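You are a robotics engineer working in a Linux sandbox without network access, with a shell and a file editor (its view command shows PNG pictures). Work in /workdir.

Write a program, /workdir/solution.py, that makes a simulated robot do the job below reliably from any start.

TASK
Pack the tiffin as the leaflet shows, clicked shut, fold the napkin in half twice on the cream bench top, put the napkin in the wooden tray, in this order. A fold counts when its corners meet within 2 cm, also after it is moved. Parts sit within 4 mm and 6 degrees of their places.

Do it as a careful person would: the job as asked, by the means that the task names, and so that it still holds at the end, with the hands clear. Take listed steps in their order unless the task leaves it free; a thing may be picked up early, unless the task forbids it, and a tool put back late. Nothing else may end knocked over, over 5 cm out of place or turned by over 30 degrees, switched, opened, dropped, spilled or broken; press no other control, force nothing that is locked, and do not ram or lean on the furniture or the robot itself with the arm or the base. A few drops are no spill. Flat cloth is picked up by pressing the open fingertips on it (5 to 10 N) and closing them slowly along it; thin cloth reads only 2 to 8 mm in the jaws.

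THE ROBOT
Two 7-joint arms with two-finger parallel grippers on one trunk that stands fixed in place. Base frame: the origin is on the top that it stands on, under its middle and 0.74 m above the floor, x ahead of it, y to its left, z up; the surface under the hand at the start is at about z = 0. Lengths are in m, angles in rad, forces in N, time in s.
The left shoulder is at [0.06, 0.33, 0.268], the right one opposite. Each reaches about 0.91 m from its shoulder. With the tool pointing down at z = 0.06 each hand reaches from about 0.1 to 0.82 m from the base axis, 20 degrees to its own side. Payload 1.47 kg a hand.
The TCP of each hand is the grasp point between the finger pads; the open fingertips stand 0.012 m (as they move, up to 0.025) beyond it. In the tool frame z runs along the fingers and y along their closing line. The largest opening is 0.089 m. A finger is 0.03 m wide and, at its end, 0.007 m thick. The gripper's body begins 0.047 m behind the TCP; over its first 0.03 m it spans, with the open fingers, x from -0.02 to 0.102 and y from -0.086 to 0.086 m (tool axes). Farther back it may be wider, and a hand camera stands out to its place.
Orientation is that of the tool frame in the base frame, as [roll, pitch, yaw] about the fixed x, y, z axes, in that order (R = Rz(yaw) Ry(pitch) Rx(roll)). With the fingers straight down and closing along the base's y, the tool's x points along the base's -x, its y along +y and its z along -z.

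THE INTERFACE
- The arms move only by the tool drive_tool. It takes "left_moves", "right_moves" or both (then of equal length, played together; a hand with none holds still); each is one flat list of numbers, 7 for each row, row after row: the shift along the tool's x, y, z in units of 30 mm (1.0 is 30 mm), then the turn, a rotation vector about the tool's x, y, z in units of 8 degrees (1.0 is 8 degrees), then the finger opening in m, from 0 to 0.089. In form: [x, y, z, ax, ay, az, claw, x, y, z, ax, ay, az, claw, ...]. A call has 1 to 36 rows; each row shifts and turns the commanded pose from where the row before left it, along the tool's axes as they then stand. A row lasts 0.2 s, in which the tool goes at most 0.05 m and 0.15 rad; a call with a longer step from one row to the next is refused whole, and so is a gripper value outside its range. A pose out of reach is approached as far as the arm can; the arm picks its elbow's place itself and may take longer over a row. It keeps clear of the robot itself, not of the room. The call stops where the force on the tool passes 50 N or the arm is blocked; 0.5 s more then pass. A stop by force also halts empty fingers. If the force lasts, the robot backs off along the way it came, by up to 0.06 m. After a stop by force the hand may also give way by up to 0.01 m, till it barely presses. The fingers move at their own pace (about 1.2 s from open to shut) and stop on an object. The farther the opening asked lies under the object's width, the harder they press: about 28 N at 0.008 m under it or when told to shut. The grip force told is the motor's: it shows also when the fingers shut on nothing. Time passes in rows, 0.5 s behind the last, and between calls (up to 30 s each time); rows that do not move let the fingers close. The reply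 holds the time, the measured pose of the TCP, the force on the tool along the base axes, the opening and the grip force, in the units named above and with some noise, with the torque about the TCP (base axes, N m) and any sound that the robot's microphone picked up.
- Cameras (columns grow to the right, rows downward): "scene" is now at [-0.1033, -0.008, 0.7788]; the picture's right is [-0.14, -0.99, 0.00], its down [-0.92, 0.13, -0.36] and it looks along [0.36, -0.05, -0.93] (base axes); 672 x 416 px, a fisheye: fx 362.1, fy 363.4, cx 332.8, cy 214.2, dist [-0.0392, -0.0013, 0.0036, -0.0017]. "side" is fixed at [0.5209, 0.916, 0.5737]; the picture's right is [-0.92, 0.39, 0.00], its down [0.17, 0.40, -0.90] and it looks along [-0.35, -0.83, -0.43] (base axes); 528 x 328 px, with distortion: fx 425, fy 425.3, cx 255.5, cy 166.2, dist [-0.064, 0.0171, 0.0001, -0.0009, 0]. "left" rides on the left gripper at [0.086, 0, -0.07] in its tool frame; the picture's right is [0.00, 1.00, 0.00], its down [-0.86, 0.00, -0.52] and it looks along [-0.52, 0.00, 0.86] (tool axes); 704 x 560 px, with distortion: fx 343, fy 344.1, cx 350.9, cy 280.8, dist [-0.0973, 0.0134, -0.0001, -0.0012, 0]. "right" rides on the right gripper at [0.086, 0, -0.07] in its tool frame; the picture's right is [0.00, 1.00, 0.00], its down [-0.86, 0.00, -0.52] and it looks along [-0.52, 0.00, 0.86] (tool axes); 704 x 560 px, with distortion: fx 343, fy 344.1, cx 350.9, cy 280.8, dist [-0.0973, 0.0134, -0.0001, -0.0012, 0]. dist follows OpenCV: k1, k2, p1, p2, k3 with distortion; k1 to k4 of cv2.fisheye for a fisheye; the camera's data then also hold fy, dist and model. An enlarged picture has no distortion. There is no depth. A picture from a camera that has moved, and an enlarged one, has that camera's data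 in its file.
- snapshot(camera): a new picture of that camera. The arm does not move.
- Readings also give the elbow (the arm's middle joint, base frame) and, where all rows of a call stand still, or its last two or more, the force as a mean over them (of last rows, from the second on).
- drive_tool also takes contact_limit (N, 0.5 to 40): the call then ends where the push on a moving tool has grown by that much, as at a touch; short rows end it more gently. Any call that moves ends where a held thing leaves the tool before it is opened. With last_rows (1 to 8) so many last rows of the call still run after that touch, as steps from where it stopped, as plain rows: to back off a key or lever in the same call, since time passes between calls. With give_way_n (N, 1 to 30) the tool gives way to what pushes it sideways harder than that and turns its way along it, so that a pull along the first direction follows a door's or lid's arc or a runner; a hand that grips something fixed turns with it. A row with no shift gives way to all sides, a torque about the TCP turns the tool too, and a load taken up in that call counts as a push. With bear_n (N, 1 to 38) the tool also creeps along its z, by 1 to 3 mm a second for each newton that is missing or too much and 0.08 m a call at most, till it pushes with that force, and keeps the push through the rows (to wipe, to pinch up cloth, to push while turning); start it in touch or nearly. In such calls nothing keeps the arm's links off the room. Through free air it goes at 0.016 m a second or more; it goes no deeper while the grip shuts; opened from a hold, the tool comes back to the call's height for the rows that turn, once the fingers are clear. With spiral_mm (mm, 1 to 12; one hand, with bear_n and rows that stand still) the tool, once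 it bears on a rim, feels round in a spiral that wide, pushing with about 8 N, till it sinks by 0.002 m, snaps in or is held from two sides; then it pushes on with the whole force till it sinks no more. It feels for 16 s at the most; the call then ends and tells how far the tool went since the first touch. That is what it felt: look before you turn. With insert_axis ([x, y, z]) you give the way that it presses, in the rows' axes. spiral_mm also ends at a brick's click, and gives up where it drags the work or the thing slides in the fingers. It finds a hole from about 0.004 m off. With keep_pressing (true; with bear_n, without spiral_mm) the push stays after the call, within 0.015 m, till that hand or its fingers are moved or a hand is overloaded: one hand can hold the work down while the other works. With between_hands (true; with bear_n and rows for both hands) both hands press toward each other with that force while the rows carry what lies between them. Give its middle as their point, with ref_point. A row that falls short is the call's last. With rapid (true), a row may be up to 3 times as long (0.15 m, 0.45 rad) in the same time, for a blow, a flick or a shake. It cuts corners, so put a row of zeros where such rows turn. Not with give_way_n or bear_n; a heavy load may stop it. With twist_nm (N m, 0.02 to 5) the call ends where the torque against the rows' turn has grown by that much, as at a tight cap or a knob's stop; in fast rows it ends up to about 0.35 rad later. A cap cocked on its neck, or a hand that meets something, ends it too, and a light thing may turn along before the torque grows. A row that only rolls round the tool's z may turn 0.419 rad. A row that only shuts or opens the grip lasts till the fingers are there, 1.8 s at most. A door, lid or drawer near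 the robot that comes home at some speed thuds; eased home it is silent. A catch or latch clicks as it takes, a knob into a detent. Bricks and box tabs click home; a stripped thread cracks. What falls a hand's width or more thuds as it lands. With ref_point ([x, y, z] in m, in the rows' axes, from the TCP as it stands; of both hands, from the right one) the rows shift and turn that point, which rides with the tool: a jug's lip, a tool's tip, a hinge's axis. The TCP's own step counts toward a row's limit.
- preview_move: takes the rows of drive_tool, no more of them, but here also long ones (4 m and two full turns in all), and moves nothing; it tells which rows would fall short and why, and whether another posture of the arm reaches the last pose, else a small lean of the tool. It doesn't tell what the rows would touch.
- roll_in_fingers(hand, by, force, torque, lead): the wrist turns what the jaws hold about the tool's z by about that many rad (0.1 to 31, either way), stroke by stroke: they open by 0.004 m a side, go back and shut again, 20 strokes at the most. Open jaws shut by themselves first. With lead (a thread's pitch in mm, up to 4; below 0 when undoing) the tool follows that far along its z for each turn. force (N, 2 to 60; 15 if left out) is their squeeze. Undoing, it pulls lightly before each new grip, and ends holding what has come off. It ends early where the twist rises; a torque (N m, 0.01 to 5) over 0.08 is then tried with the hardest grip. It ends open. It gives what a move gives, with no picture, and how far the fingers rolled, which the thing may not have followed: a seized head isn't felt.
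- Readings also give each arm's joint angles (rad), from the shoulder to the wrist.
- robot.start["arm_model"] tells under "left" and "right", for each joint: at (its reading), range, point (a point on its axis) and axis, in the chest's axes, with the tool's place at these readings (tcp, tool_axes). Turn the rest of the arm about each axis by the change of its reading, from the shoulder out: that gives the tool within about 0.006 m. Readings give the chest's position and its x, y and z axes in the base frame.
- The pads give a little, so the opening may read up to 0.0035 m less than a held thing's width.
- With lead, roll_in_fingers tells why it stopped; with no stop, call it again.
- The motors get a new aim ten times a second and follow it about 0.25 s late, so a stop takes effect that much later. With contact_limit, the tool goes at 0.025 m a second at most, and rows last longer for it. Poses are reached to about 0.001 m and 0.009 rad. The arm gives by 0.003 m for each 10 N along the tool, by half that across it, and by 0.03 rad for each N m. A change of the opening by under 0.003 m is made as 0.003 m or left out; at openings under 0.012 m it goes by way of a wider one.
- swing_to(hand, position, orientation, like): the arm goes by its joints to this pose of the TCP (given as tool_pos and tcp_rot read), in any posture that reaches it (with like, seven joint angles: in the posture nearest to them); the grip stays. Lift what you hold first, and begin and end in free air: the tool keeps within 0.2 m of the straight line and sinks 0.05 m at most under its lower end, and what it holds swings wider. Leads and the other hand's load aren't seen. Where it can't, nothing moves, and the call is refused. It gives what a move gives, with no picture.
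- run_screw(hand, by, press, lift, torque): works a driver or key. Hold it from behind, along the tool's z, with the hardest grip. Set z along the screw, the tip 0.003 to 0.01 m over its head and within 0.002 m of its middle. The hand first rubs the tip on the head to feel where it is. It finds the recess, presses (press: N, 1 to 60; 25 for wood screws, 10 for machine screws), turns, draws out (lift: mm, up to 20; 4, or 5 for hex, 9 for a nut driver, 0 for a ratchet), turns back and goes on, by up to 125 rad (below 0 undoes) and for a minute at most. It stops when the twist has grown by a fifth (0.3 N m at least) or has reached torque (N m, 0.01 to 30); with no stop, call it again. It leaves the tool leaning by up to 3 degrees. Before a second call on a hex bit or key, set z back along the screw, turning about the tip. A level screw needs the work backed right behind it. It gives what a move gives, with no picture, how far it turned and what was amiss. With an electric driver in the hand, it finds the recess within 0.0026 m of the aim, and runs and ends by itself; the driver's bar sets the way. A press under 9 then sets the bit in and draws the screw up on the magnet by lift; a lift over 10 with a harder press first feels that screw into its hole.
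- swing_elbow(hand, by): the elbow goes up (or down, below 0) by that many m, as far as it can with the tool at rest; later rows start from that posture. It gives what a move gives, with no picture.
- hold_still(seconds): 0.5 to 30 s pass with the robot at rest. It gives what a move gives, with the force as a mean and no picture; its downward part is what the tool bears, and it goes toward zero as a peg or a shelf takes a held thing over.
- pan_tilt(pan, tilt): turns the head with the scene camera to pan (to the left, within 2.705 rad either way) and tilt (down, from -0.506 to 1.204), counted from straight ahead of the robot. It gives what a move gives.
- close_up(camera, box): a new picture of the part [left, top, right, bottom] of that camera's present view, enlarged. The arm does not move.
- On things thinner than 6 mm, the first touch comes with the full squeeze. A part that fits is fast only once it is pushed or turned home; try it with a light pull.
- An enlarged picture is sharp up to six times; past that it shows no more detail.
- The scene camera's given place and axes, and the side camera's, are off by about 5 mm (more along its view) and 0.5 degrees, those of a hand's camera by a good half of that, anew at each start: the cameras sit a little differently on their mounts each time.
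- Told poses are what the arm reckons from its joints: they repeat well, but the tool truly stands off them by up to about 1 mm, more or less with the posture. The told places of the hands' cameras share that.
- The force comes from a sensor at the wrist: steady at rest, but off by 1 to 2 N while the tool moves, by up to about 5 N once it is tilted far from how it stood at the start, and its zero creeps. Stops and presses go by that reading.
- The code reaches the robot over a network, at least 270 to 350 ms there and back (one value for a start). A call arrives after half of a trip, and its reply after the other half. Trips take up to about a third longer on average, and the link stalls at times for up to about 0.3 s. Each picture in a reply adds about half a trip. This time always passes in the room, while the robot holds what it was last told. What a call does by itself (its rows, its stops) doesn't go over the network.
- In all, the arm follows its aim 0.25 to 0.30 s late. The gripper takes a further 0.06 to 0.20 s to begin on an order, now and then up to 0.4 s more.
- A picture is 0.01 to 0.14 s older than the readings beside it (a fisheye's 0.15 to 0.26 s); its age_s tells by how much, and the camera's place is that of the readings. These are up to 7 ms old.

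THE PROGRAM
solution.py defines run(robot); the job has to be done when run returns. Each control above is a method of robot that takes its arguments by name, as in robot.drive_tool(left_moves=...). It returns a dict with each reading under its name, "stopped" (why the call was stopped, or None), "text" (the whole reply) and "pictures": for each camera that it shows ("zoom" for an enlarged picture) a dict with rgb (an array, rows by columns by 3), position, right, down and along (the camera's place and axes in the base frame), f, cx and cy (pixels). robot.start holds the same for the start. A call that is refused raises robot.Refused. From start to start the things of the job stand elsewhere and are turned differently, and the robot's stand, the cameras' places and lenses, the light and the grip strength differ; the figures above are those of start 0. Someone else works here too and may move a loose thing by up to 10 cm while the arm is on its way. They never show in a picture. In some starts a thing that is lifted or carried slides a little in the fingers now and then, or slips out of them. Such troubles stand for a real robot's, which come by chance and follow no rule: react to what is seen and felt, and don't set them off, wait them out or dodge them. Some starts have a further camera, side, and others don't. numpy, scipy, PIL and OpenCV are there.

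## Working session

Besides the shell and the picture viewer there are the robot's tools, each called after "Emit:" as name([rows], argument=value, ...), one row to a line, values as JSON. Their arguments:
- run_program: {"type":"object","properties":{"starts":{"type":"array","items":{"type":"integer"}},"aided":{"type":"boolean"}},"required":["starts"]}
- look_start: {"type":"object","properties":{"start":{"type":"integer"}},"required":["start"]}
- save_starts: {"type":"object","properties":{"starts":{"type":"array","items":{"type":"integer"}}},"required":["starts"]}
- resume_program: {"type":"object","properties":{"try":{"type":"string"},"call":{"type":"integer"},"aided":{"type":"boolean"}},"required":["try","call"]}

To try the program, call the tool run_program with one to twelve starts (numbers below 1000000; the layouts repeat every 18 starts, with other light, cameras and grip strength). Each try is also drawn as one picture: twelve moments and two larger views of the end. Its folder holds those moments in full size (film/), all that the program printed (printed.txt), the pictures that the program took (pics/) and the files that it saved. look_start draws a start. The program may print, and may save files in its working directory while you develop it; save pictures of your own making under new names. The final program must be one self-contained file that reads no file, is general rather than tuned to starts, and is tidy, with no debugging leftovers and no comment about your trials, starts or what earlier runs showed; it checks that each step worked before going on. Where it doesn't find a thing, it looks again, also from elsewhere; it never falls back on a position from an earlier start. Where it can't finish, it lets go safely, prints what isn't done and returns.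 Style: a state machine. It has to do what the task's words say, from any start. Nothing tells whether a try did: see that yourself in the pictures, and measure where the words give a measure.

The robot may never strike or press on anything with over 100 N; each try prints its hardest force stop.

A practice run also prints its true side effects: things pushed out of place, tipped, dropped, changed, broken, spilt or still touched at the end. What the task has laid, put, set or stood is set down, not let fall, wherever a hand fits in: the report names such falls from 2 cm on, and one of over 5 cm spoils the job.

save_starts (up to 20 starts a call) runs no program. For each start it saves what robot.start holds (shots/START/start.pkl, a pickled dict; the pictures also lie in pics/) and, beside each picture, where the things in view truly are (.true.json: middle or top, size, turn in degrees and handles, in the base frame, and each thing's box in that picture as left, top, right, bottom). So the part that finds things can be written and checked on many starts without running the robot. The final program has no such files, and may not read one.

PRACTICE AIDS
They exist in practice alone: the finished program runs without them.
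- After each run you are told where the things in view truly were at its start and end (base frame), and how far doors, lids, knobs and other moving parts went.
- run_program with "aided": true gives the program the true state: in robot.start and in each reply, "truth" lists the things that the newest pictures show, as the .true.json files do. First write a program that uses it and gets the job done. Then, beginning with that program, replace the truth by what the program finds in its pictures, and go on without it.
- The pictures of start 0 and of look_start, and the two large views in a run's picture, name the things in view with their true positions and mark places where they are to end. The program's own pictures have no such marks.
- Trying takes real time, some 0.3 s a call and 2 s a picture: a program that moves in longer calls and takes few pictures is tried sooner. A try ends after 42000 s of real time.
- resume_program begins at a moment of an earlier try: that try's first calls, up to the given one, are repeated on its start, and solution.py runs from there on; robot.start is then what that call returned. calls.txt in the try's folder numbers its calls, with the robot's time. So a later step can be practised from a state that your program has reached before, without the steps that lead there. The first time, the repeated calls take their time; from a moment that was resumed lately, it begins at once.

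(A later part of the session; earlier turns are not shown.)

```bash
cd /workdir && cat src/70_job.py && cat dev/e_n.py dev/v1.py dev/x_job.py dev/x_common.py dev/job.sh dev/build.sh
```

```text
# ------------------------------------------------------- the state machine

class Job:
    """Each state is a method that is told how often it has failed, checks its work and gives the next state."""

    def __init__(self, robot):
        self.mover = Mover(robot)
        self.eyes = Eyes(self.mover)
        self.scout = Scout(self.mover, self.eyes)
        self.packer = Packer(self.mover, self.eyes, self.scout)
        self.folder = Folder(self.mover, self.eyes)
        self.waiting, self.spreads = list(PARTS), 0
        self.to_do = ['packing the tiffin', 'folding the napkin', 'putting the napkin in the tray']
        self.after_setback = {self.check_first_fold: self.first_fold, self.check_second_fold: self.first_fold,
                              self.second_fold: self.check_first_fold, self.stow: self.check_second_fold,
                              self.check_tray: self.first_fold}

    def survey(self, failures):
        self.scout.survey(failures)
        self.scout.find_carrier_again(self.mover.left)
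        return self.uncover

    def uncover(self, failures):
        """Frees the carrier if the napkin lies on it."""
        for _ in range(3):
            cloth = KDTree(self.folder.inspect().cloth()[:, :2])
            if len(self.scout.covered(cloth)) < 3:
                return self.calibrate
            self.packer.draw_out(cloth)
            self.scout.find_carrier_again(self.mover.left)
        raise Setback('the napkin stays on the carrier')

    def calibrate(self, failures):
        if failures:
            self.scout.find_carrier_again(self.mover.left)
        for arm, first in zip(self.mover.arms, (-120, -150)):
            self.scout.calibrate(arm, first + 35 * failures + np.array([0, 120, 240]))
        return self.find_parts

    def find_parts(self, failures):
        if SPOON.name not in self.scout.places:
            self.scout.find_spoon()
        self.scout.search(PARTS[-2::-1], turned=0.6 * failures)
        return self.pack

    def pack(self, failures):
        self.packer.pack(self.waiting[0])
        self.note('PACKED', self.waiting[0].name)
        self.waiting.pop(0)
        if self.waiting:
            return self.park if self.waiting == [SPOON] else self.pack
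        self.to_do.pop(0)
        return self.first_fold

    def park(self, failures):
        """Moves the tiffin to the emptied board, which frees the bench top for the napkin."""
        if failures:
            self.scout.find_carrier_again(self.mover.left)
        self.packer.park()
        return self.pack

    def first_fold(self, failures):
        gingham = self.folder.inspect()
        pair = self.folder.flat_pair(gingham)
        if pair and failures < 2 and self.folder.first_fold(pair):
            return self.check_first_fold
        self.spreads += 1
        if self.spreads > 14:
            raise Setback('the napkin does not come to lie flat')
        self.folder.spread(gingham)
        return self.first_fold

    def check_first_fold(self, failures):
        self.folder.check_strip()
        return self.second_fold

    def second_fold(self, failures):
        if failures > 1:
            return self.first_fold
        self.folder.second_fold()
        return self.check_second_fold

    def check_second_fold(self, failures):
        self.folder.check_quarter(0)
        return self.stow

    def stow(self, failures):
        self.scout.find_tray(self.mover.right)
        self.folder.face_tray()
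        self.folder.check_quarter(0)
        self.folder.stow(CREASE_DEPTH + 0.002 * failures)
        return self.check_tray

    def check_tray(self, failures):
        x, y, _ = local(self.mover.room.tray, self.folder.check_quarter(TRAY_FLOOR))
        self.note('in tray', mm(np.quantile(np.maximum(abs(x), abs(y)), 0.995)))
        if np.quantile(np.maximum(abs(x), abs(y)), 0.995) > TRAY_HALF - TRAY_WALL:
            raise Setback('the napkin does not lie inside the tray')
        self.to_do.clear()
        return None

    def recover(self, setback):
        """Sets down what the hands hold, opens them and draws them back."""
        with suppress(Setback):
            self.folder.let_down()
        for arm in self.mover.arms:
            with suppress(Setback):
                if len(arm.load) and not isinstance(setback, Slipped):
                    self.packer.put_back(arm)
            with suppress(Setback):
                if len(arm.load) or arm.pose[2, 3] < 0.2:
                    self.packer.let_go(arm)
                    self.packer.clear_off(arm)

    def run(self, state):
        failures, setbacks = {}, 0
        while state:
            self.note('STATE', state.__name__)
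            try:
                following = state(failures.get(state, 0))
                state, failures = following, {**failures, state: 0}
            except Setback as setback:
                print(f'{state.__name__}: {setback}')
                self.note('SETBACK', state.__name__, setback)
                self.recover(setback)
                failures[state], setbacks = failures.get(state, 0) + 1, setbacks + 1
                if failures[state] > 6 or setbacks > 40:
                    break
                state = self.after_setback.get(state, state)
        for arm in self.mover.arms:
            with suppress(Setback):
                self.mover.rest(arm)
        print('Not done: ' + ', '.join(self.to_do) if self.to_do else 'Done.')


def run(robot):
    job = Job(robot)
    job.run(job.survey)
# napkin-only experiment: the empty carrier is put beyond the board; VARIANTS[START] sets globals
def away(job):
    m,k=job.mover,job.scout; arm=m.left; start=k.carrier; b=m.room.board
    post,side=choices((0,1),np.array([90,-90])*DEG); g=by_tips(shift(POSTS[post]+0.112*Z)@pointing(side),0.0096)
    goal=upright((0.4,b[1,3]+0.26,0),yaw_of(start)); mid=upright((0.38,start[1,3],0.08),yaw_of(start))
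    way=[raised(start@g,0.07),start@g,raised(start@g,0.08),mid@g,raised(goal@g,0.08),raised(goal@g,0.004)]
    gaps,post=m.plan(arm,way,0.04,['carrier'],m.right.body(m.resting[m.right],OPEN)); i=gaps.argmax(); way=[w[i] for w in way]
    m.rest(m.right); m.travel(arm,way[0],post[i]); m.grip(arm,0.04); m.go(arm,way[1]); m.grip(arm,0)
    with suppress(Setback): m.go(arm,*way[2:],step=0.025)
    m.grip(arm,0.04); m.lift(arm,0.1); k.record_carrier(goal)
    m.room.tubes['parts']=[tube(apply(b,(dx,0,0.05)),0.11) for dx in (-0.06,0.06)]+SPOON.tubes(b@shift(HOLDER))
def napkin_notes(job,s):
    f=job.folder; old=f.note; st={}
    def layers(tag):
        c=s.corners(); i0,i1=st['top']; j0,j1=[(2*a-b)%4 for a,b in ((i0,i1),(i1,i0))]
        if tag=='strip':
            c=apply(inverse(f.hem),c); d=c[[j0,j1]]-c[[i0,i1]]; st['s']=-d[:,1].mean()
            return f'S short{mm(d[:,0])} along{mm(d[:,1])} z{mm(c[:,2].max())}'.replace(', ',',')
        order=[i1,j1,j0,i0] if f.sense>0 else [i0,j0,j1,i1]
        fr=f.quarter if tag!='hung' and tag!='laid' else st['fr']
        if tag in ('hung','laid'): fr=upright(place_of(f.mover.left.pose),heading(place_of(f.mover.right.pose-f.mover.left.pose))-np.pi/2*f.sense)
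        c=apply(inverse(fr),c)[order]; d=c[1:]-c[0]
        return f'{tag} x{mm(-d[:,2] if tag=="hung" else -d[:,0])} y{mm(d[:,1]*f.sense)}'.replace(', ',',')+('' if tag=='hung' else f' ={mm(spread(c))}')
    def note(tag,*a):
        old(tag,*a)
        if tag=='sight' and 'top' not in st and job.stage==1: st['c']=s.corners()
        if tag=='w' and job.stage==1:
            st['top']=[int(norm(st['c']-place_of(t.pose)).argmin()) for t in f.tops]
        st['fr']=None
        if tag in ('strip','hung','quarter','mid') and 'top' in st: print(layers(tag),*([f'seen{mm(a[2] if tag=="quarter" else 0)}'[:0]]),end='| ')
        if tag=='w' and job.stage>1: print('w',mm(np.array(a[0])*10),end=' ')
    f.note=note; return st
def attempt(step,*a):
    try: return step(*a)
    except Setback as e: print(f'[{step.__name__}: {str(e)[:60]}]',end=' ')
def run(robot):
    try:
        job=Job(robot); s=hook(job,robot); f=job.folder; name,values=VARIANTS[START]; print(name,end=': ')
        for key,value in values.items(): setattr(f,key,value) if key.islower() else globals().update({key:value})
        for n in range(3):
            if attempt(job.survey,n): break
        attempt(job.uncover,0); job.calibrate(0); away(job); st=napkin_notes(job,s); job.stage=0
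        for n in range(4):
            g=f.inspect(); pair=f.flat_pair(g)
            if pair: break
            try: f.spread(g)
            except Setback as e: print('[spread',str(e)[:40],']',end=' '); job.recover(e)
        print('spreads',n,end=' '); job.stage=1; job.note('STATE','first_fold'); f.first_fold(pair); job.stage=2
        attempt(f.check_strip); print('sense',f.sense,end=' '); f.sense=f.sense or -1; f.offsets=[-np.sign(st['s'])*d*LINE_SIGN for d in values.get('toward',(0,0))]
        job.note('STATE','second_fold'); f.second_fold(); attempt(f.check_quarter,0); job.note('STATE','stow'); job.scout.find_tray(job.mover.right); f.face_tray(); attempt(f.check_quarter,0); job.note('STATE','stow'); f.stow(CREASE_DEPTH); attempt(job.check_tray,0)
    except Exception: print(traceback.format_exc()[-300:])
LINE_SIGN=-1
VARIANTS={s:('',{}) for s in range(100)}

import pickle, traceback
def hook(job, robot):
    m, e, k, p, f = job.mover, job.eyes, job.scout, job.packer, job.folder
    s = Spy(m, robot); log = open('log.txt', 'a')
    def true_carrier():
        t = s.t['tiffin carrier']; return upright([*t['centre'][:2], t['foot_top_z'][0]], t['yaw'] * DEG) @ shift([-0.011, 0.022, 0])
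    def note(tag, *a):
        a = list(a)
        try:
            if tag in ('find', 'confirm', 'seat'):
                part, frame = a[:2]; t = s.t[{'cover': 'steel cover', 'handle': 'carrying handle', 'spoon': 'tiffin spoon', 'carrier': 'carrying handle'}.get(part.name, part.name)]
                if frame is not None:
                    own = {'handle': 0.0185 * Z, 'carrier': 0.0185 * Z, 'spoon': (0.005, 0, 0.053)}.get(part.name) if part.name in ('handle', 'spoon', 'carrier') else part.height / 2 * Z
                    frame = mm(apply(frame, own) - t['centre'])
                a[:2] = part.name, frame
                if tag == 'seat': a += ['true', mm(apply(inverse(true_carrier()), t['centre']) - part.seat), t['tilt']]
            if tag == 'check': d = inverse(true_carrier()) @ a[0]; a[0] = (mm(place_of(d)[:2]), round(float(yaw_of(d) / DEG), 1))
            if tag in ('strip', 'quarter'):
                c = apply(inverse(f.hem if tag == 'strip' else f.quarter), np.array(s.t['napkin']['own_corners']))
                a += ['true', str(mm(c)).replace(' ', ''), *([mm(spread(c))] if tag == 'quarter' else [])]
        except KeyError: a = [x.name if hasattr(x, 'name') else mm(place_of(x)) if getattr(x, 'shape', 0) == (4, 4) else x for x in a]
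        if tag == 'STATE':
            a += ['call', BASE[0] + s.n]
            pickle.dump(dict(state=a[0], room=m.room.__dict__, mounts=e.mounts, whites=e.whites, carrier=k.carrier, places=k.places, seated=k.seated, tried=p.tried, clicked=p.clicked, waiting=[q.name for q in job.waiting], spreads=job.spreads, to_do=job.to_do, aims=[(q.aim, q.opening) for q in m.arms],
                             folder={n: ([(c.pose, c.hems, c.score) for c in v] if n == 'tops' and v else v) for n, v in f.__dict__.items() if n in ('middle', 'hem', 'tops', 'sense', 'quarter')}), open(f'st_{BASE[0] + s.n}.pkl', 'wb'))
        print(f'{getattr(s, "time", 0):.0f}', tag, *a, file=log, flush=True)
    k.note = p.note = m.note = f.note = job.note = note
    return s
BASE = [0]
def revive(job, path):
    m, e, k, p, f = job.mover, job.eyes, job.scout, job.packer, job.folder
    d = pickle.load(open(path, 'rb')); m.room.__dict__.update(d['room']); e.mounts, e.whites = d['mounts'], d['whites']; k.carrier, k.places, k.seated = d['carrier'], d['places'], d['seated']
    p.tried, p.clicked = d.get('tried', {}), d.get('clicked', set()); job.waiting = [NAMED[n] for n in d.get('waiting', [n.name for n in PARTS if n.name not in k.seated])]; job.spreads = d.get('spreads', 0)
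    job.to_do = d.get('to_do', job.to_do); f.__dict__.update(d.get('folder', {}))
    if f.tops: f.tops = [Corner(*c) for c in f.tops]
    for arm, (aim, opening) in zip(m.arms, d.get('aims', [])): arm.aim, arm.opening = aim, opening
    return d.get('state')
def mend_start(robot):
    st = dict(pickle.load(open(f'/workdir/shots/{START % 18}/start.pkl', 'rb'))); st.update({k: v for k, v in robot.start.items() if k not in ('pictures', 'truth')})
    st['truth'] = robot.start.get('truth', []); robot.start = st
RESUME = {}
def run(robot):
    try:
        if START in RESUME:
            assert robot.start['time_s'] > 1, 'resume driver on a fresh start'
            r, call, *more = RESUME[START]; mend_start(robot); job = Job(robot); BASE[0] = call; hook(job, robot)
            state = revive(job, f'/workdir/runs/{r:03d}_start{START}/' + (more[0] if more else f'st_{call}.pkl')); job.eyes.look('left'); job.eyes.look('right')
            job.run(getattr(job, more[1] if more[1:] else state))
        else: job = Job(robot); hook(job, robot); job.run(job.survey)
    except Exception: print(traceback.format_exc()[-700:])

import os
np.set_printoptions(precision=3, suppress=True, linewidth=200)
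class Spy:
    def __init__(self, m, robot):
        self.t = {t['name']: t for t in robot.start.get('truth', [])}; self.m = m; call = m.call; self.n = 0
        def spy(control, **kw):
            try: r = call(control, **kw)
            except Setback as why: print('REFUSED', str(why)[:250], *([mm(kw['position']), np.round(kw['like'], 2), 'from', mm(place_of(m.arms[kw['hand'] == 'right'].pose)), np.round(m.arms[kw['hand'] == 'right'].joints, 2)] if 'like' in kw else []), file=open('log.txt', 'a')); raise
            self.n += 1
            for t in r.get('truth', []): self.t[t['name']] = t
            if 'time_s' in r: self.time = r['time_s']
            self.text = r['text']
            return r
        m.call = spy
    def corners(self, cam='scene'):
        self.m.call('snapshot', camera=cam); return np.array(self.t['napkin']['own_corners'])
def spread(c): return norm(c[:, None] - c).max()
def mm(x): return np.round(np.array(x) * 1000).astype(int).tolist()
START = int(os.getcwd().split('start')[-1]) if 'start' in os.getcwd() else 0
def room_from_truth(room, t, packed=True):
    k = t['tiffin carrier']; C = upright([*k['centre'][:2], 0], k['yaw']*DEG) @ shift([-0.011, 0.022, 0])
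    f = lambda x, y: tuple(apply(C, [x, y, 0])[:2])
    T = lambda x, y, r, z: tube((*f(x, y), z), r)
    room.tubes['carrier'] = [T(0, 0, 0.058, 0.008), T(0, -0.0785, 0.023, 0.012), T(0.0744, 0, 0.013, 0.037), T(0.0507, 0, 0.007, 0.155), T(-0.0507, 0, 0.007, 0.155)]
    room.tubes['tiffin'] = [T(0, 0, 0.06, 0.185), T(0, -0.0785, 0.023, 0.045), T(0.0744, 0, 0.015, 0.125)]
    k = t['napkin tray']; room.tray = upright([*k['top'][:2], 0], k['yaw']*DEG)
    k = t.get('yellow chopping board', {'centre': [0.35, 0.475] if t.get('tiffin spoon', {'centre': [1]})['centre'][0] > 0.18 else [0.3, 0.525], 'yaw': -90}); room.board = upright([*k['centre'][:2], 0], (k['yaw']+90)*DEG)
    k = t['leaflet']; room.leaflet = upright([*k['centre'][:2], 0], (k['yaw']+90)*DEG) @ shift([-0.0965, 0, 0])
    room.right = min(-0.44, room.tray[1, 3] - 0.18); room.front = t['cream bench top']['top'][0] + 0.38
    return C
def why(m, arm, goals, width, ignore=(), partner=NOBODY):
    goals = in_pieces([goals], 0.1, 0.6)[0]; out = []
    for swing in (0, 1, -1):
        joints = arm.seeds(goals[0][None], swing)
        for n, g in enumerate(goals):
            joints, ok = arm.solve(g[None], joints)
            if not ok[0]: out.append(f'ik@{n}/{len(goals)} {np.round(joints[0], 1)}'); break
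            column, upper, fore, _, hand = arm.balls(joints[0], width); links = np.vstack([upper, fore])
            terms = dict(hand=m.room.gap(hand, ignore), links=m.room.gap(links) - 0.01, self=ball_gap(hand, np.vstack([column, upper, MAST])) - 0.012, mast=ball_gap(links, MAST) - 0.015, fore=ball_gap(fore, column) + 0.01, partner=ball_gap(np.vstack([links, hand]), partner) - 0.016)
            k = min(terms, key=terms.get)
            if terms[k] < 0: out.append(f'{k}{mm(terms[k])}@{n}/{len(goals)}'); break
        else: return 'ok'
    return ','.join(out)
def setup(robot):
    m = Mover(robot); s = Spy(m, robot); e = Eyes(m); f = Folder(m, e)
    room_from_truth(m.room, s.t)
    def note(*a):
        c = s.corners() if a[0] in ('back', 'over', 'done', 'done2', 'hung', 'done3') else None
        if c is not None:
            c = apply(inverse(f.sheet), c)
            if a[0] in ('hung', 'done3'): c = c - c.mean(0)
        print(*a, *([] if c is None else [str(mm(c)).replace(' ', '')]), *([mm(spread(c))] if a[0] in ('done2', 'done3') else []), end='\n' if a[0] in ('done', 'done2', 'done3') else '; ')
        return c
    f.note = note
    return m, s, e, f
#!/bin/bash
# job.sh ['START: (run, call[, pkl, state])', ...] [extra devfile]
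cd /workdir; echo "RESUME = {$1}" > /tmp/e_job.py
dev/build.sh dev/x_common.py dev/x_job.py $2 /tmp/e_job.py; python3 -c "import solution"
#!/bin/bash
cd /workdir; cat src/*.py > dev/lib.py; cat dev/lib.py "$@" > solution.py; python3 -m py_compile solution.py
```

```bash
cd /workdir && cat src/10_base.py src/30_move.py
```

```text
"""Packs the tiffin, folds the napkin twice and puts it in the tray.

Every thing is found in the robot's own pictures by fitting a model of its
outline. Arm moves are planned against a model of the robot and of what was
seen. The job is a state machine; each state checks its result before the
next one starts. Lengths are in m, angles in rad, poses are 4 x 4 matrices.
"""
from contextlib import suppress
from dataclasses import dataclass, replace
from functools import partial
from itertools import islice, product

import cv2
import numpy as np
from scipy.spatial import KDTree
from scipy.spatial.transform import Rotation

DEG = np.pi / 180
X, Y, Z = np.eye(3)


class Setback(Exception):
    """A step did not work out and may be tried again."""


class FellShort(Setback):
    """An arm did not get to where it was sent."""


class Slipped(Setback):
    """The held thing is no longer in the fingers."""


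# ---------------------------------------------------------------- geometry
# These functions take single values or whole arrays of them.

def norm(vectors):
    return np.sqrt(np.einsum('...i,...i', vectors, vectors))


def unit(vectors):
    return vectors / (norm(vectors)[..., None] + 1e-12)


def vector(x, y, z=0.0):
    return np.stack(np.broadcast_arrays(x, y, z), -1).astype(float)


def towards(yaw):
    return vector(np.cos(yaw), np.sin(yaw))


def heading(direction):
    return np.arctan2(direction[..., 1], direction[..., 0])


def wrap(angle):
    return (angle + np.pi) % (2 * np.pi) - np.pi


def shift(offset):
    offset = np.asarray(offset, float)
    frame = np.tile(np.eye(4), offset.shape[:-1] + (1, 1))
    frame[..., :offset.shape[-1], 3] = offset
    return frame


def turn(axis, angle):
    cross = np.zeros(np.shape(axis)[:-1] + (4, 4))
    cross[..., [2, 0, 1], [1, 2, 0]], cross[..., [1, 2, 0], [2, 0, 1]] = axis, -axis
    angle = np.asarray(angle)[..., None, None]
    return np.eye(4) + np.sin(angle) * cross + (1 - np.cos(angle)) * (cross @ cross)


def spin(rotation_vector):
    return turn(unit(rotation_vector), norm(rotation_vector))


def spin_of(frame):
    return Rotation.from_matrix(frame[..., :3, :3].reshape(-1, 3, 3)).as_rotvec().reshape(frame.shape[:-2] + (3,))


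def pose(position, axes):
    frame = shift(position)
    frame[:3, :3] = axes
    return frame


def upright(position, yaw):
    return shift(position) @ turn(Z, yaw)


def place_of(frame):
    return frame[..., :3, 3].copy()


def yaw_of(frame):
    return heading(frame[..., :3, 0])


def turn_of(frame):
    return shift(-place_of(frame)) @ frame


def inverse(frame):
    return turn_of(frame).swapaxes(-1, -2) @ shift(-place_of(frame))


def apply(frame, points):
    points = np.asarray(points, float) @ frame[..., :3, :3].swapaxes(-1, -2)
    return points + (place_of(frame)[..., None, :] if points.ndim == frame.ndim else place_of(frame))


def raised(frame, height):
    return shift(vector(0, 0, height)) @ frame


def apart(first, second):
    return norm(place_of(first) - place_of(second))


def blend(first, last, share):
    step = inverse(first) @ last
    return first @ shift(share * place_of(step)) @ spin(share * spin_of(step))


def pointing(yaw, pitch=0.0):
    """Fingers down, camera on the yaw side; with pitch the fingers lean to that side."""
    return turn(Z, yaw) @ turn(X, np.pi) @ turn(Y, pitch)


def finger_length(width):
    """How far the fingertips stand beyond the TCP at this opening."""
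    return 0.0255 - 2.6 * (width - 0.018) ** 2


def by_tips(frame, width):
    """The tool pose that has the middle of its fingertips in this frame."""
    return frame @ shift(vector(0, 0, -finger_length(width)))

# ------------------------------------------------------------------ moving

OPEN = 0.089
CAMERA = np.array([0.086, 0.0, -0.07])
CAMERA_PITCH = 31 * DEG
GIVE = np.array([0.00015, 0.00015, 0.0003])    # of the arm, for each newton
SPRAWL = 0.00012    # how far each newton of a downward push drives the tool away from the shoulder
POSTURES = (0, 0), (1, 0), (-1, 0), (0, 1), (0, -1)
REST = {name: shift((0.42, y, 0.56)) @ pointing(0, 30 * DEG) for name, y in (('left', 0.44), ('right', -0.335))}

# Bodies are filled with balls: rows of x, y, z and radius.
NOBODY = np.array([[0, 0, 9.0, 0]])
MAST = np.array([[0, 0, 0.03, 0.055], [0, 0, 0.08, 0.04], [0.055, 0, 0.085, 0.03]]
                + [[-0.22 * (z - 0.08), 0, z, 0.025] for z in np.arange(0.12, 0.7, 0.04)])
PALM = np.array([[0, y, -0.071, 0.024] for y in (-0.03, 0, 0.03)]
                + [[0, y, -0.1, 0.03] for y in (-0.023, 0.023)]
                + [[0, y, -0.132, 0.036] for y in (-0.015, 0.015)]
                + [[0.088, 0, -0.073, 0.021], [0.058, 0, -0.1, 0.013], [-0.045, 0, -0.1, 0.018],
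                   [-0.045, 0, -0.125, 0.018], [0, 0, -0.17, 0.043], [0, 0, -0.21, 0.046], [0, 0, -0.255, 0.05]])
KNUCKLES = np.array([[0, y, -0.06, 0.016] for y in (-0.072, 0.072)])


def hand_balls(width):
    tip, half = finger_length(width), width / 2
    finger = [[x, half + 0.0035, tip - 0.0035, 0.0035] for x in (-0.006, 0.006)]
    finger += [[x, half + 0.005, tip - back, 0.005] for x in (-0.01, 0, 0.01) for back in (0.014, 0.024)]
    finger += [[x, half + 0.007, tip - 0.038, 0.008] for x in (-0.008, 0.008)]
    finger += [[0, half + 0.012, tip - 0.058, 0.015], [0, 0.8 * half + 0.03, tip - 0.07, 0.014],
               [0, 0.6 * half + 0.046, tip - 0.082, 0.014]]
    return np.vstack([finger, np.array(finger) * [1, -1, 1, 1], PALM])


def balls_at(centres, radii):
    return np.concatenate([centres, np.broadcast_to(radii, centres.shape[:-1])[..., None]], -1)


def moved_balls(frame, balls):
    return balls_at(apply(frame, balls[:, :3]), balls[:, 3])


def joined(*bodies):
    return np.concatenate(bodies, -2)


def ball_gap(first, second):
    a, b = first[..., :3], second[..., :3]
    squares = norm(a)[..., None] ** 2 + norm(b)[..., None, :] ** 2 - 2 * a @ b.swapaxes(-1, -2)
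    return (np.sqrt(abs(squares)) - first[..., 3:] - second[..., None, :, 3]).min((-1, -2))


def in_pieces(ways, step, angle):
    """Ways, which are lists of poses, cut alike into short, straight pieces."""
    ways = [np.broadcast_arrays(*way) for way in ways]
    fine = [[way[0]] for way in ways]
    for goals in list(zip(*ways))[1:]:
        starts = [way[-1] for way in fine]
        count = max(max(apart(a, b).max() / step, norm(spin_of(inverse(a) @ b)).max() / angle)
                    for a, b in zip(starts, goals))
        for way, start, goal in zip(fine, starts, goals):
            way += [blend(start, goal, share) for share in np.linspace(0, 1, int(count) + 2)[1:]]
    return fine


def choices(*values):
    """Every combination of the values, as one flat array for each of them."""
    return [some.ravel() for some in np.meshgrid(*values, indexing='ij')]


def best_of(gaps, merits, complaint):
    """The number of the choice with the most merit among those that have clearance."""
    if not (gaps > 0).any():
        raise Setback(complaint)
    return np.where(gaps > 0, merits, -np.inf).argmax()


def outside(aside, above):
    """The distance from a body's side and top taken together, below 0 inside it."""
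    return np.hypot(np.maximum(aside, 0), np.maximum(above, 0)) + np.minimum(np.maximum(aside, above), 0)


def local(frame, points):
    return np.moveaxis(apply(inverse(frame), points), -1, 0)


def as_moves(rows):
    """Each arm's rows of (pose, opening) in the robot's own form."""
    moves = {}
    for arm, some in rows.items():
        goals = np.array([arm.aim] + [goal for goal, _ in some])
        steps = inverse(goals[:-1]) @ goals[1:]
        moves[arm.name + '_moves'] = np.c_[place_of(steps) / 0.03, spin_of(steps) / (8 * DEG),
                                           [opening for _, opening in some]]
    return moves


def tube(top, outer, inner=-1, height=9):
    """An upright tube by the middle of its top, its radii and its height."""
    return *top, outer, inner, top[2] - height


class Room:
    """What the arms must keep clear of: the bench, upright tubes, the tray, the leaflet and the walls."""

    def __init__(self):
        self.tubes = {'stands': [tube((0, 0, 0.012), 0.056), tube((0.06, 0.33, 0.012), 0.065),
                                 tube((0.06, -0.33, 0.012), 0.065)]}
        self.leaflet = self.tray = self.board = None
        self.front, self.right = 0.62, -0.44

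    def gaps(self, points, ignore=()):
        gaps = [self.front - points[..., 0], points[..., 1] - self.right]
        for x, y, top, outer, inner, foot in sum((self.tubes[name] for name in self.tubes if name not in ignore), []):
            away, z = np.hypot(points[..., 0] - x, points[..., 1] - y), points[..., 2]
            gaps.append(outside(np.maximum(away - outer, inner - away), np.maximum(z - top, foot - z)))
        if self.tray is not None and 'tray' not in ignore:
            x, y, z = local(self.tray, points)
            beyond = outside(abs(x) - TRAY_HALF, abs(y) - TRAY_HALF)
            gaps.append(outside(np.maximum(beyond, -beyond - TRAY_WALL), z - TRAY_TOP))
        if self.leaflet is not None:
            x, y, z = local(self.leaflet, points)
            before = z * np.sin(LEAFLET_LEAN) - x * np.cos(LEAFLET_LEAN)
            gaps.append(np.max([before, abs(y) - LEAFLET_HALF, z - LEAFLET_TOP], axis=0))
        return np.min(gaps, axis=0)

    def gap(self, balls, ignore=()):
        over_bench = np.where(balls[..., 3] < 0.012, 1.0, balls[..., 2] - BOARD_TOP)
        return (np.minimum(self.gaps(balls[..., :3], ignore), over_bench) - balls[..., 3]).min(-1)

    def off_board(self, balls):
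        """Whether all these balls keep out of the board."""
        x, y, z = local(self.board, balls[..., :3])
        beside = outside(abs(x) - BOARD_HALF[0], abs(y) - BOARD_HALF[1]) > balls[..., 3] + 0.002
        return (beside | (z > BOARD_TOP + balls[..., 3] - 0.001)).all(-1)

    def on_ground(self, point):
        """The point set down on the board or on the bench."""
        on_board = self.board is not None and (abs(local(self.board, point)[:2]) < BOARD_HALF).all()
        return vector(point[0], point[1], BOARD_TOP * on_board)

    def free_top(self, points, ignore=()):
        """How far points on the bench lie from everything that stands on it."""
        gaps = [self.gaps(points * [1, 1, 0], ignore)]
        for name, frame, half in (('tray', self.tray, (TRAY_HALF, TRAY_HALF)), ('board', self.board, BOARD_HALF)):
            if frame is not None and name not in ignore:
                x, y, _ = local(frame, points)
                gaps.append(outside(abs(x) - half[0], abs(y) - half[1]))
        return np.min(gaps, axis=0)


class Arm:
    """One arm: its kinematics, its newest readings and the pose that it was last told."""

    def __init__(self, name, start):
        model, chest = start['arm_model'][name], np.array(start['chest position'])
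        self.name = name
        self.at, self.limits = np.array(model['at']), np.array(model['range']) + [0.1, -0.1]
        self.pivots, self.axes = np.array(model['point']) + chest, unit(np.array(model['axis']))
        self.tool = pose(model['tcp'] + chest, Rotation.from_matrix(np.array(model['tool_axes']).T).as_matrix())
        self.shoulder, self.sense = self.pivots[0], np.sign(self.axes[0, 2])
        self.read(start)
        self.aim, self.opening = self.pose, min(self.width, OPEN)
        self.load = np.zeros((0, 4))

    def read(self, reply):
        value = {key[len(self.name) + 1:]: reply[key] for key in reply if key.startswith(self.name + '_')}
        self.pose = pose(value['tool_pos'], Rotation.from_euler('xyz', value['tcp_rot']).as_matrix())
        self.joints, self.force = np.array(value['joint angles']), np.array(value['force'])
        self.width, self.torque = value['grip_width'], np.array(value['torque'])

    def chain(self, joints):
        """The tool pose, and a point and the direction of each joint's axis."""
        turns = turn(self.axes, joints - self.at)
        turns[..., :3, 3] = self.pivots - np.einsum('...ij,...j', turns[..., :3, :3], self.pivots)
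        for i in range(1, 7):
            turns[..., i, :, :] = turns[..., i - 1, :, :] @ turns[..., i, :, :]
        pivots, axes = (np.einsum('...ij,...j', turns[..., :3, :3], some) for some in (self.pivots, self.axes))
        return turns[..., 6, :, :] @ self.tool, pivots + place_of(turns), axes

    def solve(self, goals, seeds):
        """Joint angles near the seeds for a row of goals, and which of them reach their goal."""
        joints, missed, busy = seeds.copy(), np.ones(len(seeds)), np.arange(len(seeds))
        for _ in range(30):
            tool, pivots, axes = self.chain(joints[busy])
            error = np.c_[place_of(goals[busy]) - place_of(tool), 0.3 * spin_of(goals[busy] @ inverse(tool))]
            effects = np.concatenate([np.cross(axes, place_of(tool)[:, None] - pivots), 0.3 * axes], -1)
            weights = np.linalg.solve(effects.swapaxes(1, 2) @ effects + 1e-4 * np.eye(6), error[..., None])
            step = (effects @ weights)[..., 0]
            size, missed[busy] = abs(step).max(1), norm(error)
            joints[busy] = np.clip(joints[busy] + step / np.maximum(1, 2 * size[:, None]), *self.limits.T)
            busy = busy[size > 0.004]
            if not len(busy):
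                break
        return joints, missed < 0.002

    def seeds(self, goals, swing=0, twist=0):
        """Rough joint angles for a row of goals, with the elbow swung aside or the wrist twisted over."""
        wrists = apply(goals, -0.2 * Z) - self.shoulder
        near = (norm(wrists[:, :2]) < 0.27)[:, None]
        if twist:
            seeds = np.where(near, [0, 0, 0, 2.6, 2.6 * twist, -0.5, 0], [0, 0.3, 0, 2.0, 2.8 * twist, -1.1, 0])
        else:
            seeds = np.where(near, [0, -0.5, 0.9 * swing, 2.6, 0, 1.1, 0], [0, 0, 0.6 * swing, 2.0, 0, 1.1, 0])
        seeds[:, 0] = self.sense * heading(wrists) - seeds[:, 2]
        seeds[:, 6] = np.clip(self.sense * yaw_of(inverse(self.chain(seeds)[0]) @ goals), -2.8, 2.8)
        return seeds

    def balls(self, joints, width):
        """Balls for the column, the upper arm, the forearm, the open knuckles, and the hand with its load."""
        tool, pivots, axes = self.chain(joints)
        (shoulder, bend, elbow, wrist), axes = np.moveaxis(pivots, -2, 0)[1:5], np.moveaxis(axes, -2, 0)
        forward, inward = axes[4] * np.sign((axes[4] * (wrist - elbow)).sum(-1, keepdims=True)), self.sense * axes[1]
        column = [shoulder * [1, 1, 0] + z * Z for z in (0.03, 0.08, 0.13, 0.18, 0.23)]
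        column += [shoulder + side * inward for side in (-0.04, 0, 0.05, 0.095)]
        upper = [shoulder + share * (bend - shoulder) + side * inward
                 for share, side in ((0.2, 0.095), (0.4, 0.07), (0.5, 0), (0.7, 0), (0.9, 0))]
        upper += [elbow + side * axes[3] for side in (-0.035, 0.035)]
        fore = [wrist - back * forward for back in (0.14, 0.2, 0.26)]
        fore += [wrist - back * forward + side * axes[5] for back in (0, 0.07) for side in (-0.035, 0.035)]
        return (balls_at(np.stack(column, -2), 0.051), balls_at(np.stack(upper, -2), [0.052] * 5 + [0.06] * 2),
                balls_at(np.stack(fore, -2), 0.05), moved_balls(tool, KNUCKLES),
                moved_balls(tool, np.vstack([hand_balls(width), self.load])))

    def body(self, joints=None, width=None):
        return joined(*(self.balls(self.joints, self.width) if joints is None else self.balls(joints, width)))


class Mover:
    """Plans and makes the moves of both arms."""

    def __init__(self, robot):
        self.robot = robot
        self.arms = self.left, self.right = Arm('left', robot.start), Arm('right', robot.start)
        self.room = Room()
        self.resting = {arm: self.plan(arm, [REST[arm.name]], OPEN, partner=NOBODY)[1][0] for arm in self.arms}
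        self.room.right = min(self.room.right, self.right.body()[:, 1].min() - 0.08)
        self.heard = ''

    def call(self, control, **arguments):
        try:
            reply = getattr(self.robot, control)(**arguments)
        except self.robot.Refused as refusal:
            raise Setback(f'{control} was refused: {refusal}') from None
        for arm in self.arms:
            if arm.name + '_tool_pos' in reply:
                arm.read(reply)
        self.heard += ' '.join(line for line in reply['text'].splitlines() if line.startswith('heard'))
        return reply

    def other(self, arm):
        return self.right if arm is self.left else self.left

    def gap(self, arm, joints, width, ignore, partner):
        """The least clearance of the arm in these postures; its hand may come closer than its links."""
        column, upper, fore, knuckles, hand = arm.balls(joints, width)
        links, wide = joined(upper, fore), joined(knuckles, hand)
        return np.min([self.room.gap(hand, ignore), self.room.gap(links) - 0.01,
                       ball_gap(wide, joined(column, upper)) - 0.02, ball_gap(wide, MAST) - 0.012,
                       ball_gap(links, MAST) - 0.015, ball_gap(fore, column) + 0.01,
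                       ball_gap(joined(column, links, wide), partner) - 0.02], axis=0)

    def trace(self, arm, way, width, ignore=(), partner=None, posture=None):
        """Follows a way whose poses are rows of choices. Gives each choice's clearance and joint angles."""
        way = np.array([goals if goals.ndim == 3 else goals[None] for goals in way])
        partner = self.other(arm).body() if partner is None else partner
        partner = np.broadcast_to(partner, way.shape[:2] + partner.shape[-2:])
        best, traces = np.full(way.shape[1], -1.0), np.zeros(way.shape[:2] + (7,))
        cramped = (norm(apply(way, -0.2 * Z)[..., :2] - arm.shoulder[:2]) < 0.25).any(0)
        for swing, twist in POSTURES[:5 if posture is None else 1]:
            gaps, joints = np.where((best < 0.015) & (cramped | (not twist)), 1.0, -1.0), np.zeros_like(traces)
            joints[-1] = arm.seeds(way[0], swing, twist) if posture is None else posture
            for i, goals in enumerate(way):
                live = gaps > np.maximum(best, 0)
                if not live.any():
                    break
                joints[i, live], reached = arm.solve(goals[live], joints[i - 1, live])
                found = np.where(reached, self.gap(arm, joints[i, live], width, ignore, partner[i, live]), -1)
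                gaps[live] = np.minimum(gaps[live], found)
            better = gaps > np.where(best > 0, best + 0.003 + 0.005 * abs(twist), 0)
            best[better], traces[:, better] = gaps[better], joints[:, better]
        return best, traces

    def plan(self, arm, way, width, ignore=(), partner=None, posture=None):
        """For each choice of way: its clearance, below 0 where there is none, and the posture to begin in."""
        gaps, traces = self.trace(arm, in_pieces([way], 0.08, 0.5)[0], width, ignore, partner, posture)
        return gaps, traces[0]

    def plan_both(self, ways, width, ignore=()):
        """The same for both arms moving side by side."""
        left_way, right_way = map(np.array, in_pieces(ways, 0.1, 0.6))
        gaps, left = self.trace(self.left, left_way, width, ignore, NOBODY)
        live, right = gaps > 0, np.zeros_like(left)
        both, right[:, live] = self.trace(self.right, right_way[:, live], width, ignore,
                                          self.left.body(left[:, live], width))
        gaps[live] = np.minimum(gaps[live], both)
        return gaps, np.stack([left[0], right[0]], 1)

    def choose(self, ways, width, merits, ignore=(), clearance=0.0):
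        """The arm that can go all these ways while the other rests, its best choice and the posture to begin in."""
        plans = [[self.plan(arm, way, width, ignore, other.body(self.resting[other], OPEN)) for way in ways]
                 for arm, other in zip(self.arms, self.arms[::-1])]
        gaps = np.array([np.min([gaps for gaps, _ in some], axis=0) for some in plans]) - clearance
        if not (gaps > 0).any():
            return None
        strain = np.array([sum(abs(postures[:, 4]) for _, postures in some) for some in plans])
        merits = merits + np.minimum(gaps, 0.015) - 0.003 * strain + [[0.05], [0]]
        which, best = divmod(np.where(gaps > 0, merits, -np.inf).argmax(), gaps.shape[1])
        return self.arms[which], best, plans[which][0][1][best]

    def rows(self, rows, **options):
        """Plays rows of (pose, opening) for one arm or both. Tells whether a touch ended them."""
        moves = as_moves(rows)
        stopped = None
        for first in range(0, len(next(iter(moves.values()))), 36):
            part = {key: some[first:first + 36].ravel().tolist() for key, some in moves.items()}
            stopped = self.call('drive_tool', **part, **options)['stopped']
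            for arm, some in rows.items():
                arm.aim, arm.opening = some[:first + 36][-1]
            if stopped:
                break
        missed = any(apart(arm.pose, arm.aim) > 0.014 + 0.0005 * norm(arm.force) for arm in rows)
        for arm in rows:
            if stopped or 'bear_n' in options or apart(arm.pose, arm.aim) > 0.003 + 0.001 * norm(arm.force):
                arm.aim = shift(-0.0003 * arm.force) @ arm.pose
        return self.judge(stopped, missed and 'bear_n' not in options, options)

    @staticmethod
    def judge(stopped, missed, options=()):
        if stopped and 'left the tool' in stopped:
            raise Slipped('it slipped out of the fingers')
        if stopped and ('spiral_mm' in options or 'contact_limit' in options and 'force' in stopped):
            return True
        if stopped or missed:
            raise FellShort(f'a move fell short ({stopped or "out of reach"})')
        return False

    def drive(self, ways, step=0.035, **options):
        """Moves one arm or both in straight lines through their goals, side by side."""
        fine = in_pieces([[arm.aim, *way] for arm, way in ways.items()], step, 0.12)
        return self.rows({arm: [(goal, arm.opening) for goal in way[1:]] for arm, way in zip(ways, fine)}, **options)

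    def go(self, arm, *goals, **options):
        return self.drive({arm: goals}, **options)

    def lift(self, arm, height, **options):
        return self.go(arm, raised(arm.aim, height), **options)

    def feel(self, arm, goal, force=4, step=0.002):
        """Creeps to the goal. Tells whether the hand touched something on the way."""
        return self.go(arm, goal, step=step, contact_limit=force)

    def push(self, arm):
        """Pushes straight down, ever harder till something clicks, and eases off. Tells whether it clicked."""
        self.heard, start = '', arm.pose
        inward = unit((arm.shoulder - place_of(start)) * [1, 1, 0])
        for wanted in (6, 13, 20, 27, 33, 38, 42, 44, 44):
            more = wanted - arm.force[2]
            step = (arm.force * GIVE + place_of(start) - place_of(arm.pose)) * [1, 1, 0] + more * (SPRAWL * inward - GIVE * Z)
            self.rows({arm: [(shift(step) @ arm.aim, arm.opening)] * 2})
            self.note('push', wanted, np.round(arm.force, 1), np.round(1000 * (place_of(arm.pose) - place_of(start)), 1), self.heard)
            if self.heard or arm.pose[2, 3] < start[2, 3] - 0.012:
                break
        with suppress(Slipped):
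            self.rows({arm: [(blend(arm.aim, start, share), arm.opening) for share in (0.3, 0.6, 1, 1)]})
        return bool(self.heard)

    def line_up(self, arm, goal):
        """Takes out what the tool still stands aside of the goal."""
        for _ in range(3):
            aside = (place_of(goal) - place_of(arm.pose))[:2]
            if norm(aside) > 0.0006:
                self.rows({arm: [(shift(0.8 * aside) @ arm.aim, arm.opening)] * 3})

    def grip(self, arm, opening):
        if opening != arm.opening:
            self.rows({arm: [(arm.aim, opening)] * 2})

    def swing(self, arm, goal, joints, splits=2):
        """Moves by the joints, in halves if the whole is refused. Tells whether the robot agreed to it."""
        angles = Rotation.from_matrix(goal[:3, :3]).as_euler('xyz')
        try:
            reply = self.call('swing_to', hand=arm.name, position=goal[:3, 3].tolist(),
                              orientation=angles.tolist(), like=joints.tolist())
        except Setback:
            half = (arm.joints + joints) / 2
            return splits > 0 and all(self.swing(arm, *stop, splits - 1)
                                      for stop in ((arm.chain(half)[0], half), (goal, joints)))
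        missed = apart(arm.pose, goal) > 0.01
        arm.aim = arm.pose if missed or reply['stopped'] else goal
        self.judge(reply['stopped'], missed)
        return True

    def swing_stops(self, arm, first, last, margin, ignore):
        """The postures that split a swing into pieces that keep near their lines; None if it isn't clear."""
        count = int(abs(last - first).max() / 0.07) + 3
        way = np.linspace(first, last, count)
        gaps, ramp = self.gap(arm, way, arm.opening, ignore, self.other(arm).body()), 0.002 * np.arange(count) - 0.004
        ends = np.minimum(gaps[[0, -1]], 0)
        if (gaps < np.minimum(np.minimum(ends[0] + ramp, ends[1] + ramp[::-1]), margin))[1:-1].any():
            return None
        tools = place_of(arm.chain(way)[0])
        bulge = norm(np.cross(tools - tools[0], unit(tools[-1] - tools[0]))).max()
        sag = min(tools[0, 2], tools[-1, 2]) - tools[:, 2].min()
        return list(np.linspace(first, last, int(max(bulge / 0.12, sag / 0.03)) + 2)[1:])

    def routes(self, arm, goal, joints, ignore, ceiling):
        """Clear ways to the goal, the plainest first: how far to rise, the postures to swing to, how far to sink."""
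        heights, partner = np.array([0, 0.05, 0.1, 0.16, 0.24]), self.other(arm).body()
        ends = []
        for frame, posture in ((arm.pose, arm.joints), (goal, joints)):
            postures, reached = arm.solve(raised(frame, heights), np.tile(posture, (5, 1)))
            clear = reached & (self.gap(arm, postures, arm.opening, ignore, partner) > -0.005)
            clear = (clear & (frame[2, 3] + heights < ceiling)) | (heights == 0)
            ends.append(list(zip(heights, postures[np.logical_and.accumulate(clear)])))
        pairs = sorted(product(*ends), key=lambda pair: pair[0][0] + pair[1][0])
        detours = np.random.default_rng(0).normal(size=(40, 7)) * np.linspace(0.15, 0.7, 40)[:, None]
        for margin, asides in ((0.02, [None]), (0.01, [None]), (0.01, detours), (0.002, [None])):
            for aside, ((rise, first), (drop, last)) in product(asides, pairs[::1 if len(asides) == 1 else 4]):
                vias = [] if aside is None else [np.clip((first + last) / 2 + aside, *arm.limits.T)]
                legs = [self.swing_stops(arm, a, b, margin, ignore) for a, b in zip([first] + vias, vias + [last])]
                if None not in legs:
                    yield rise, sum(legs, []), drop

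    def travel(self, arm, goal, joints=None, ignore=()):
        """Swings to the goal through free air, by another way where one is refused."""
        if joints is None:
            (gap,), (joints,) = self.plan(arm, [goal], arm.opening, ignore)
            if gap <= 0:
                raise Setback('a pose is out of reach')
        ceiling = max(arm.pose[2, 3], goal[2, 3]) + 0.25
        for tried in range(6):
            route = next(islice(self.routes(arm, goal, joints, ignore, ceiling), tried * tried, None), None)
            if route is None:
                break
            rise, postures, drop = route
            goals = [arm.chain(posture)[0] for posture in postures[:-1]] + [raised(goal, drop)]
            with suppress(FellShort):
                if rise:
                    self.lift(arm, rise)
                if all(self.swing(arm, *stop) for stop in zip(goals, postures)):
                    return self.go(arm, goal) if drop else None
        if self.plan(arm, [arm.aim, goal], arm.opening, ignore, posture=arm.joints)[0][0] <= 0:
            raise Setback('there is no clear way for the arm')
        return self.go(arm, goal)

    def rest(self, arm):
        if apart(arm.pose, REST[arm.name]) > 0.01:
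            self.travel(arm, REST[arm.name], self.resting[arm])


def viewing(point, yaw, distance, lean):
    """The tool pose whose camera stands on the yaw side of the point and looks at it, leaning so far."""
    eye = upright(point, yaw) @ shift(vector(distance * np.sin(lean), 0, distance * np.cos(lean)))
    return eye @ pointing(0, CAMERA_PITCH - lean - 13 * DEG) @ shift(-CAMERA)
```

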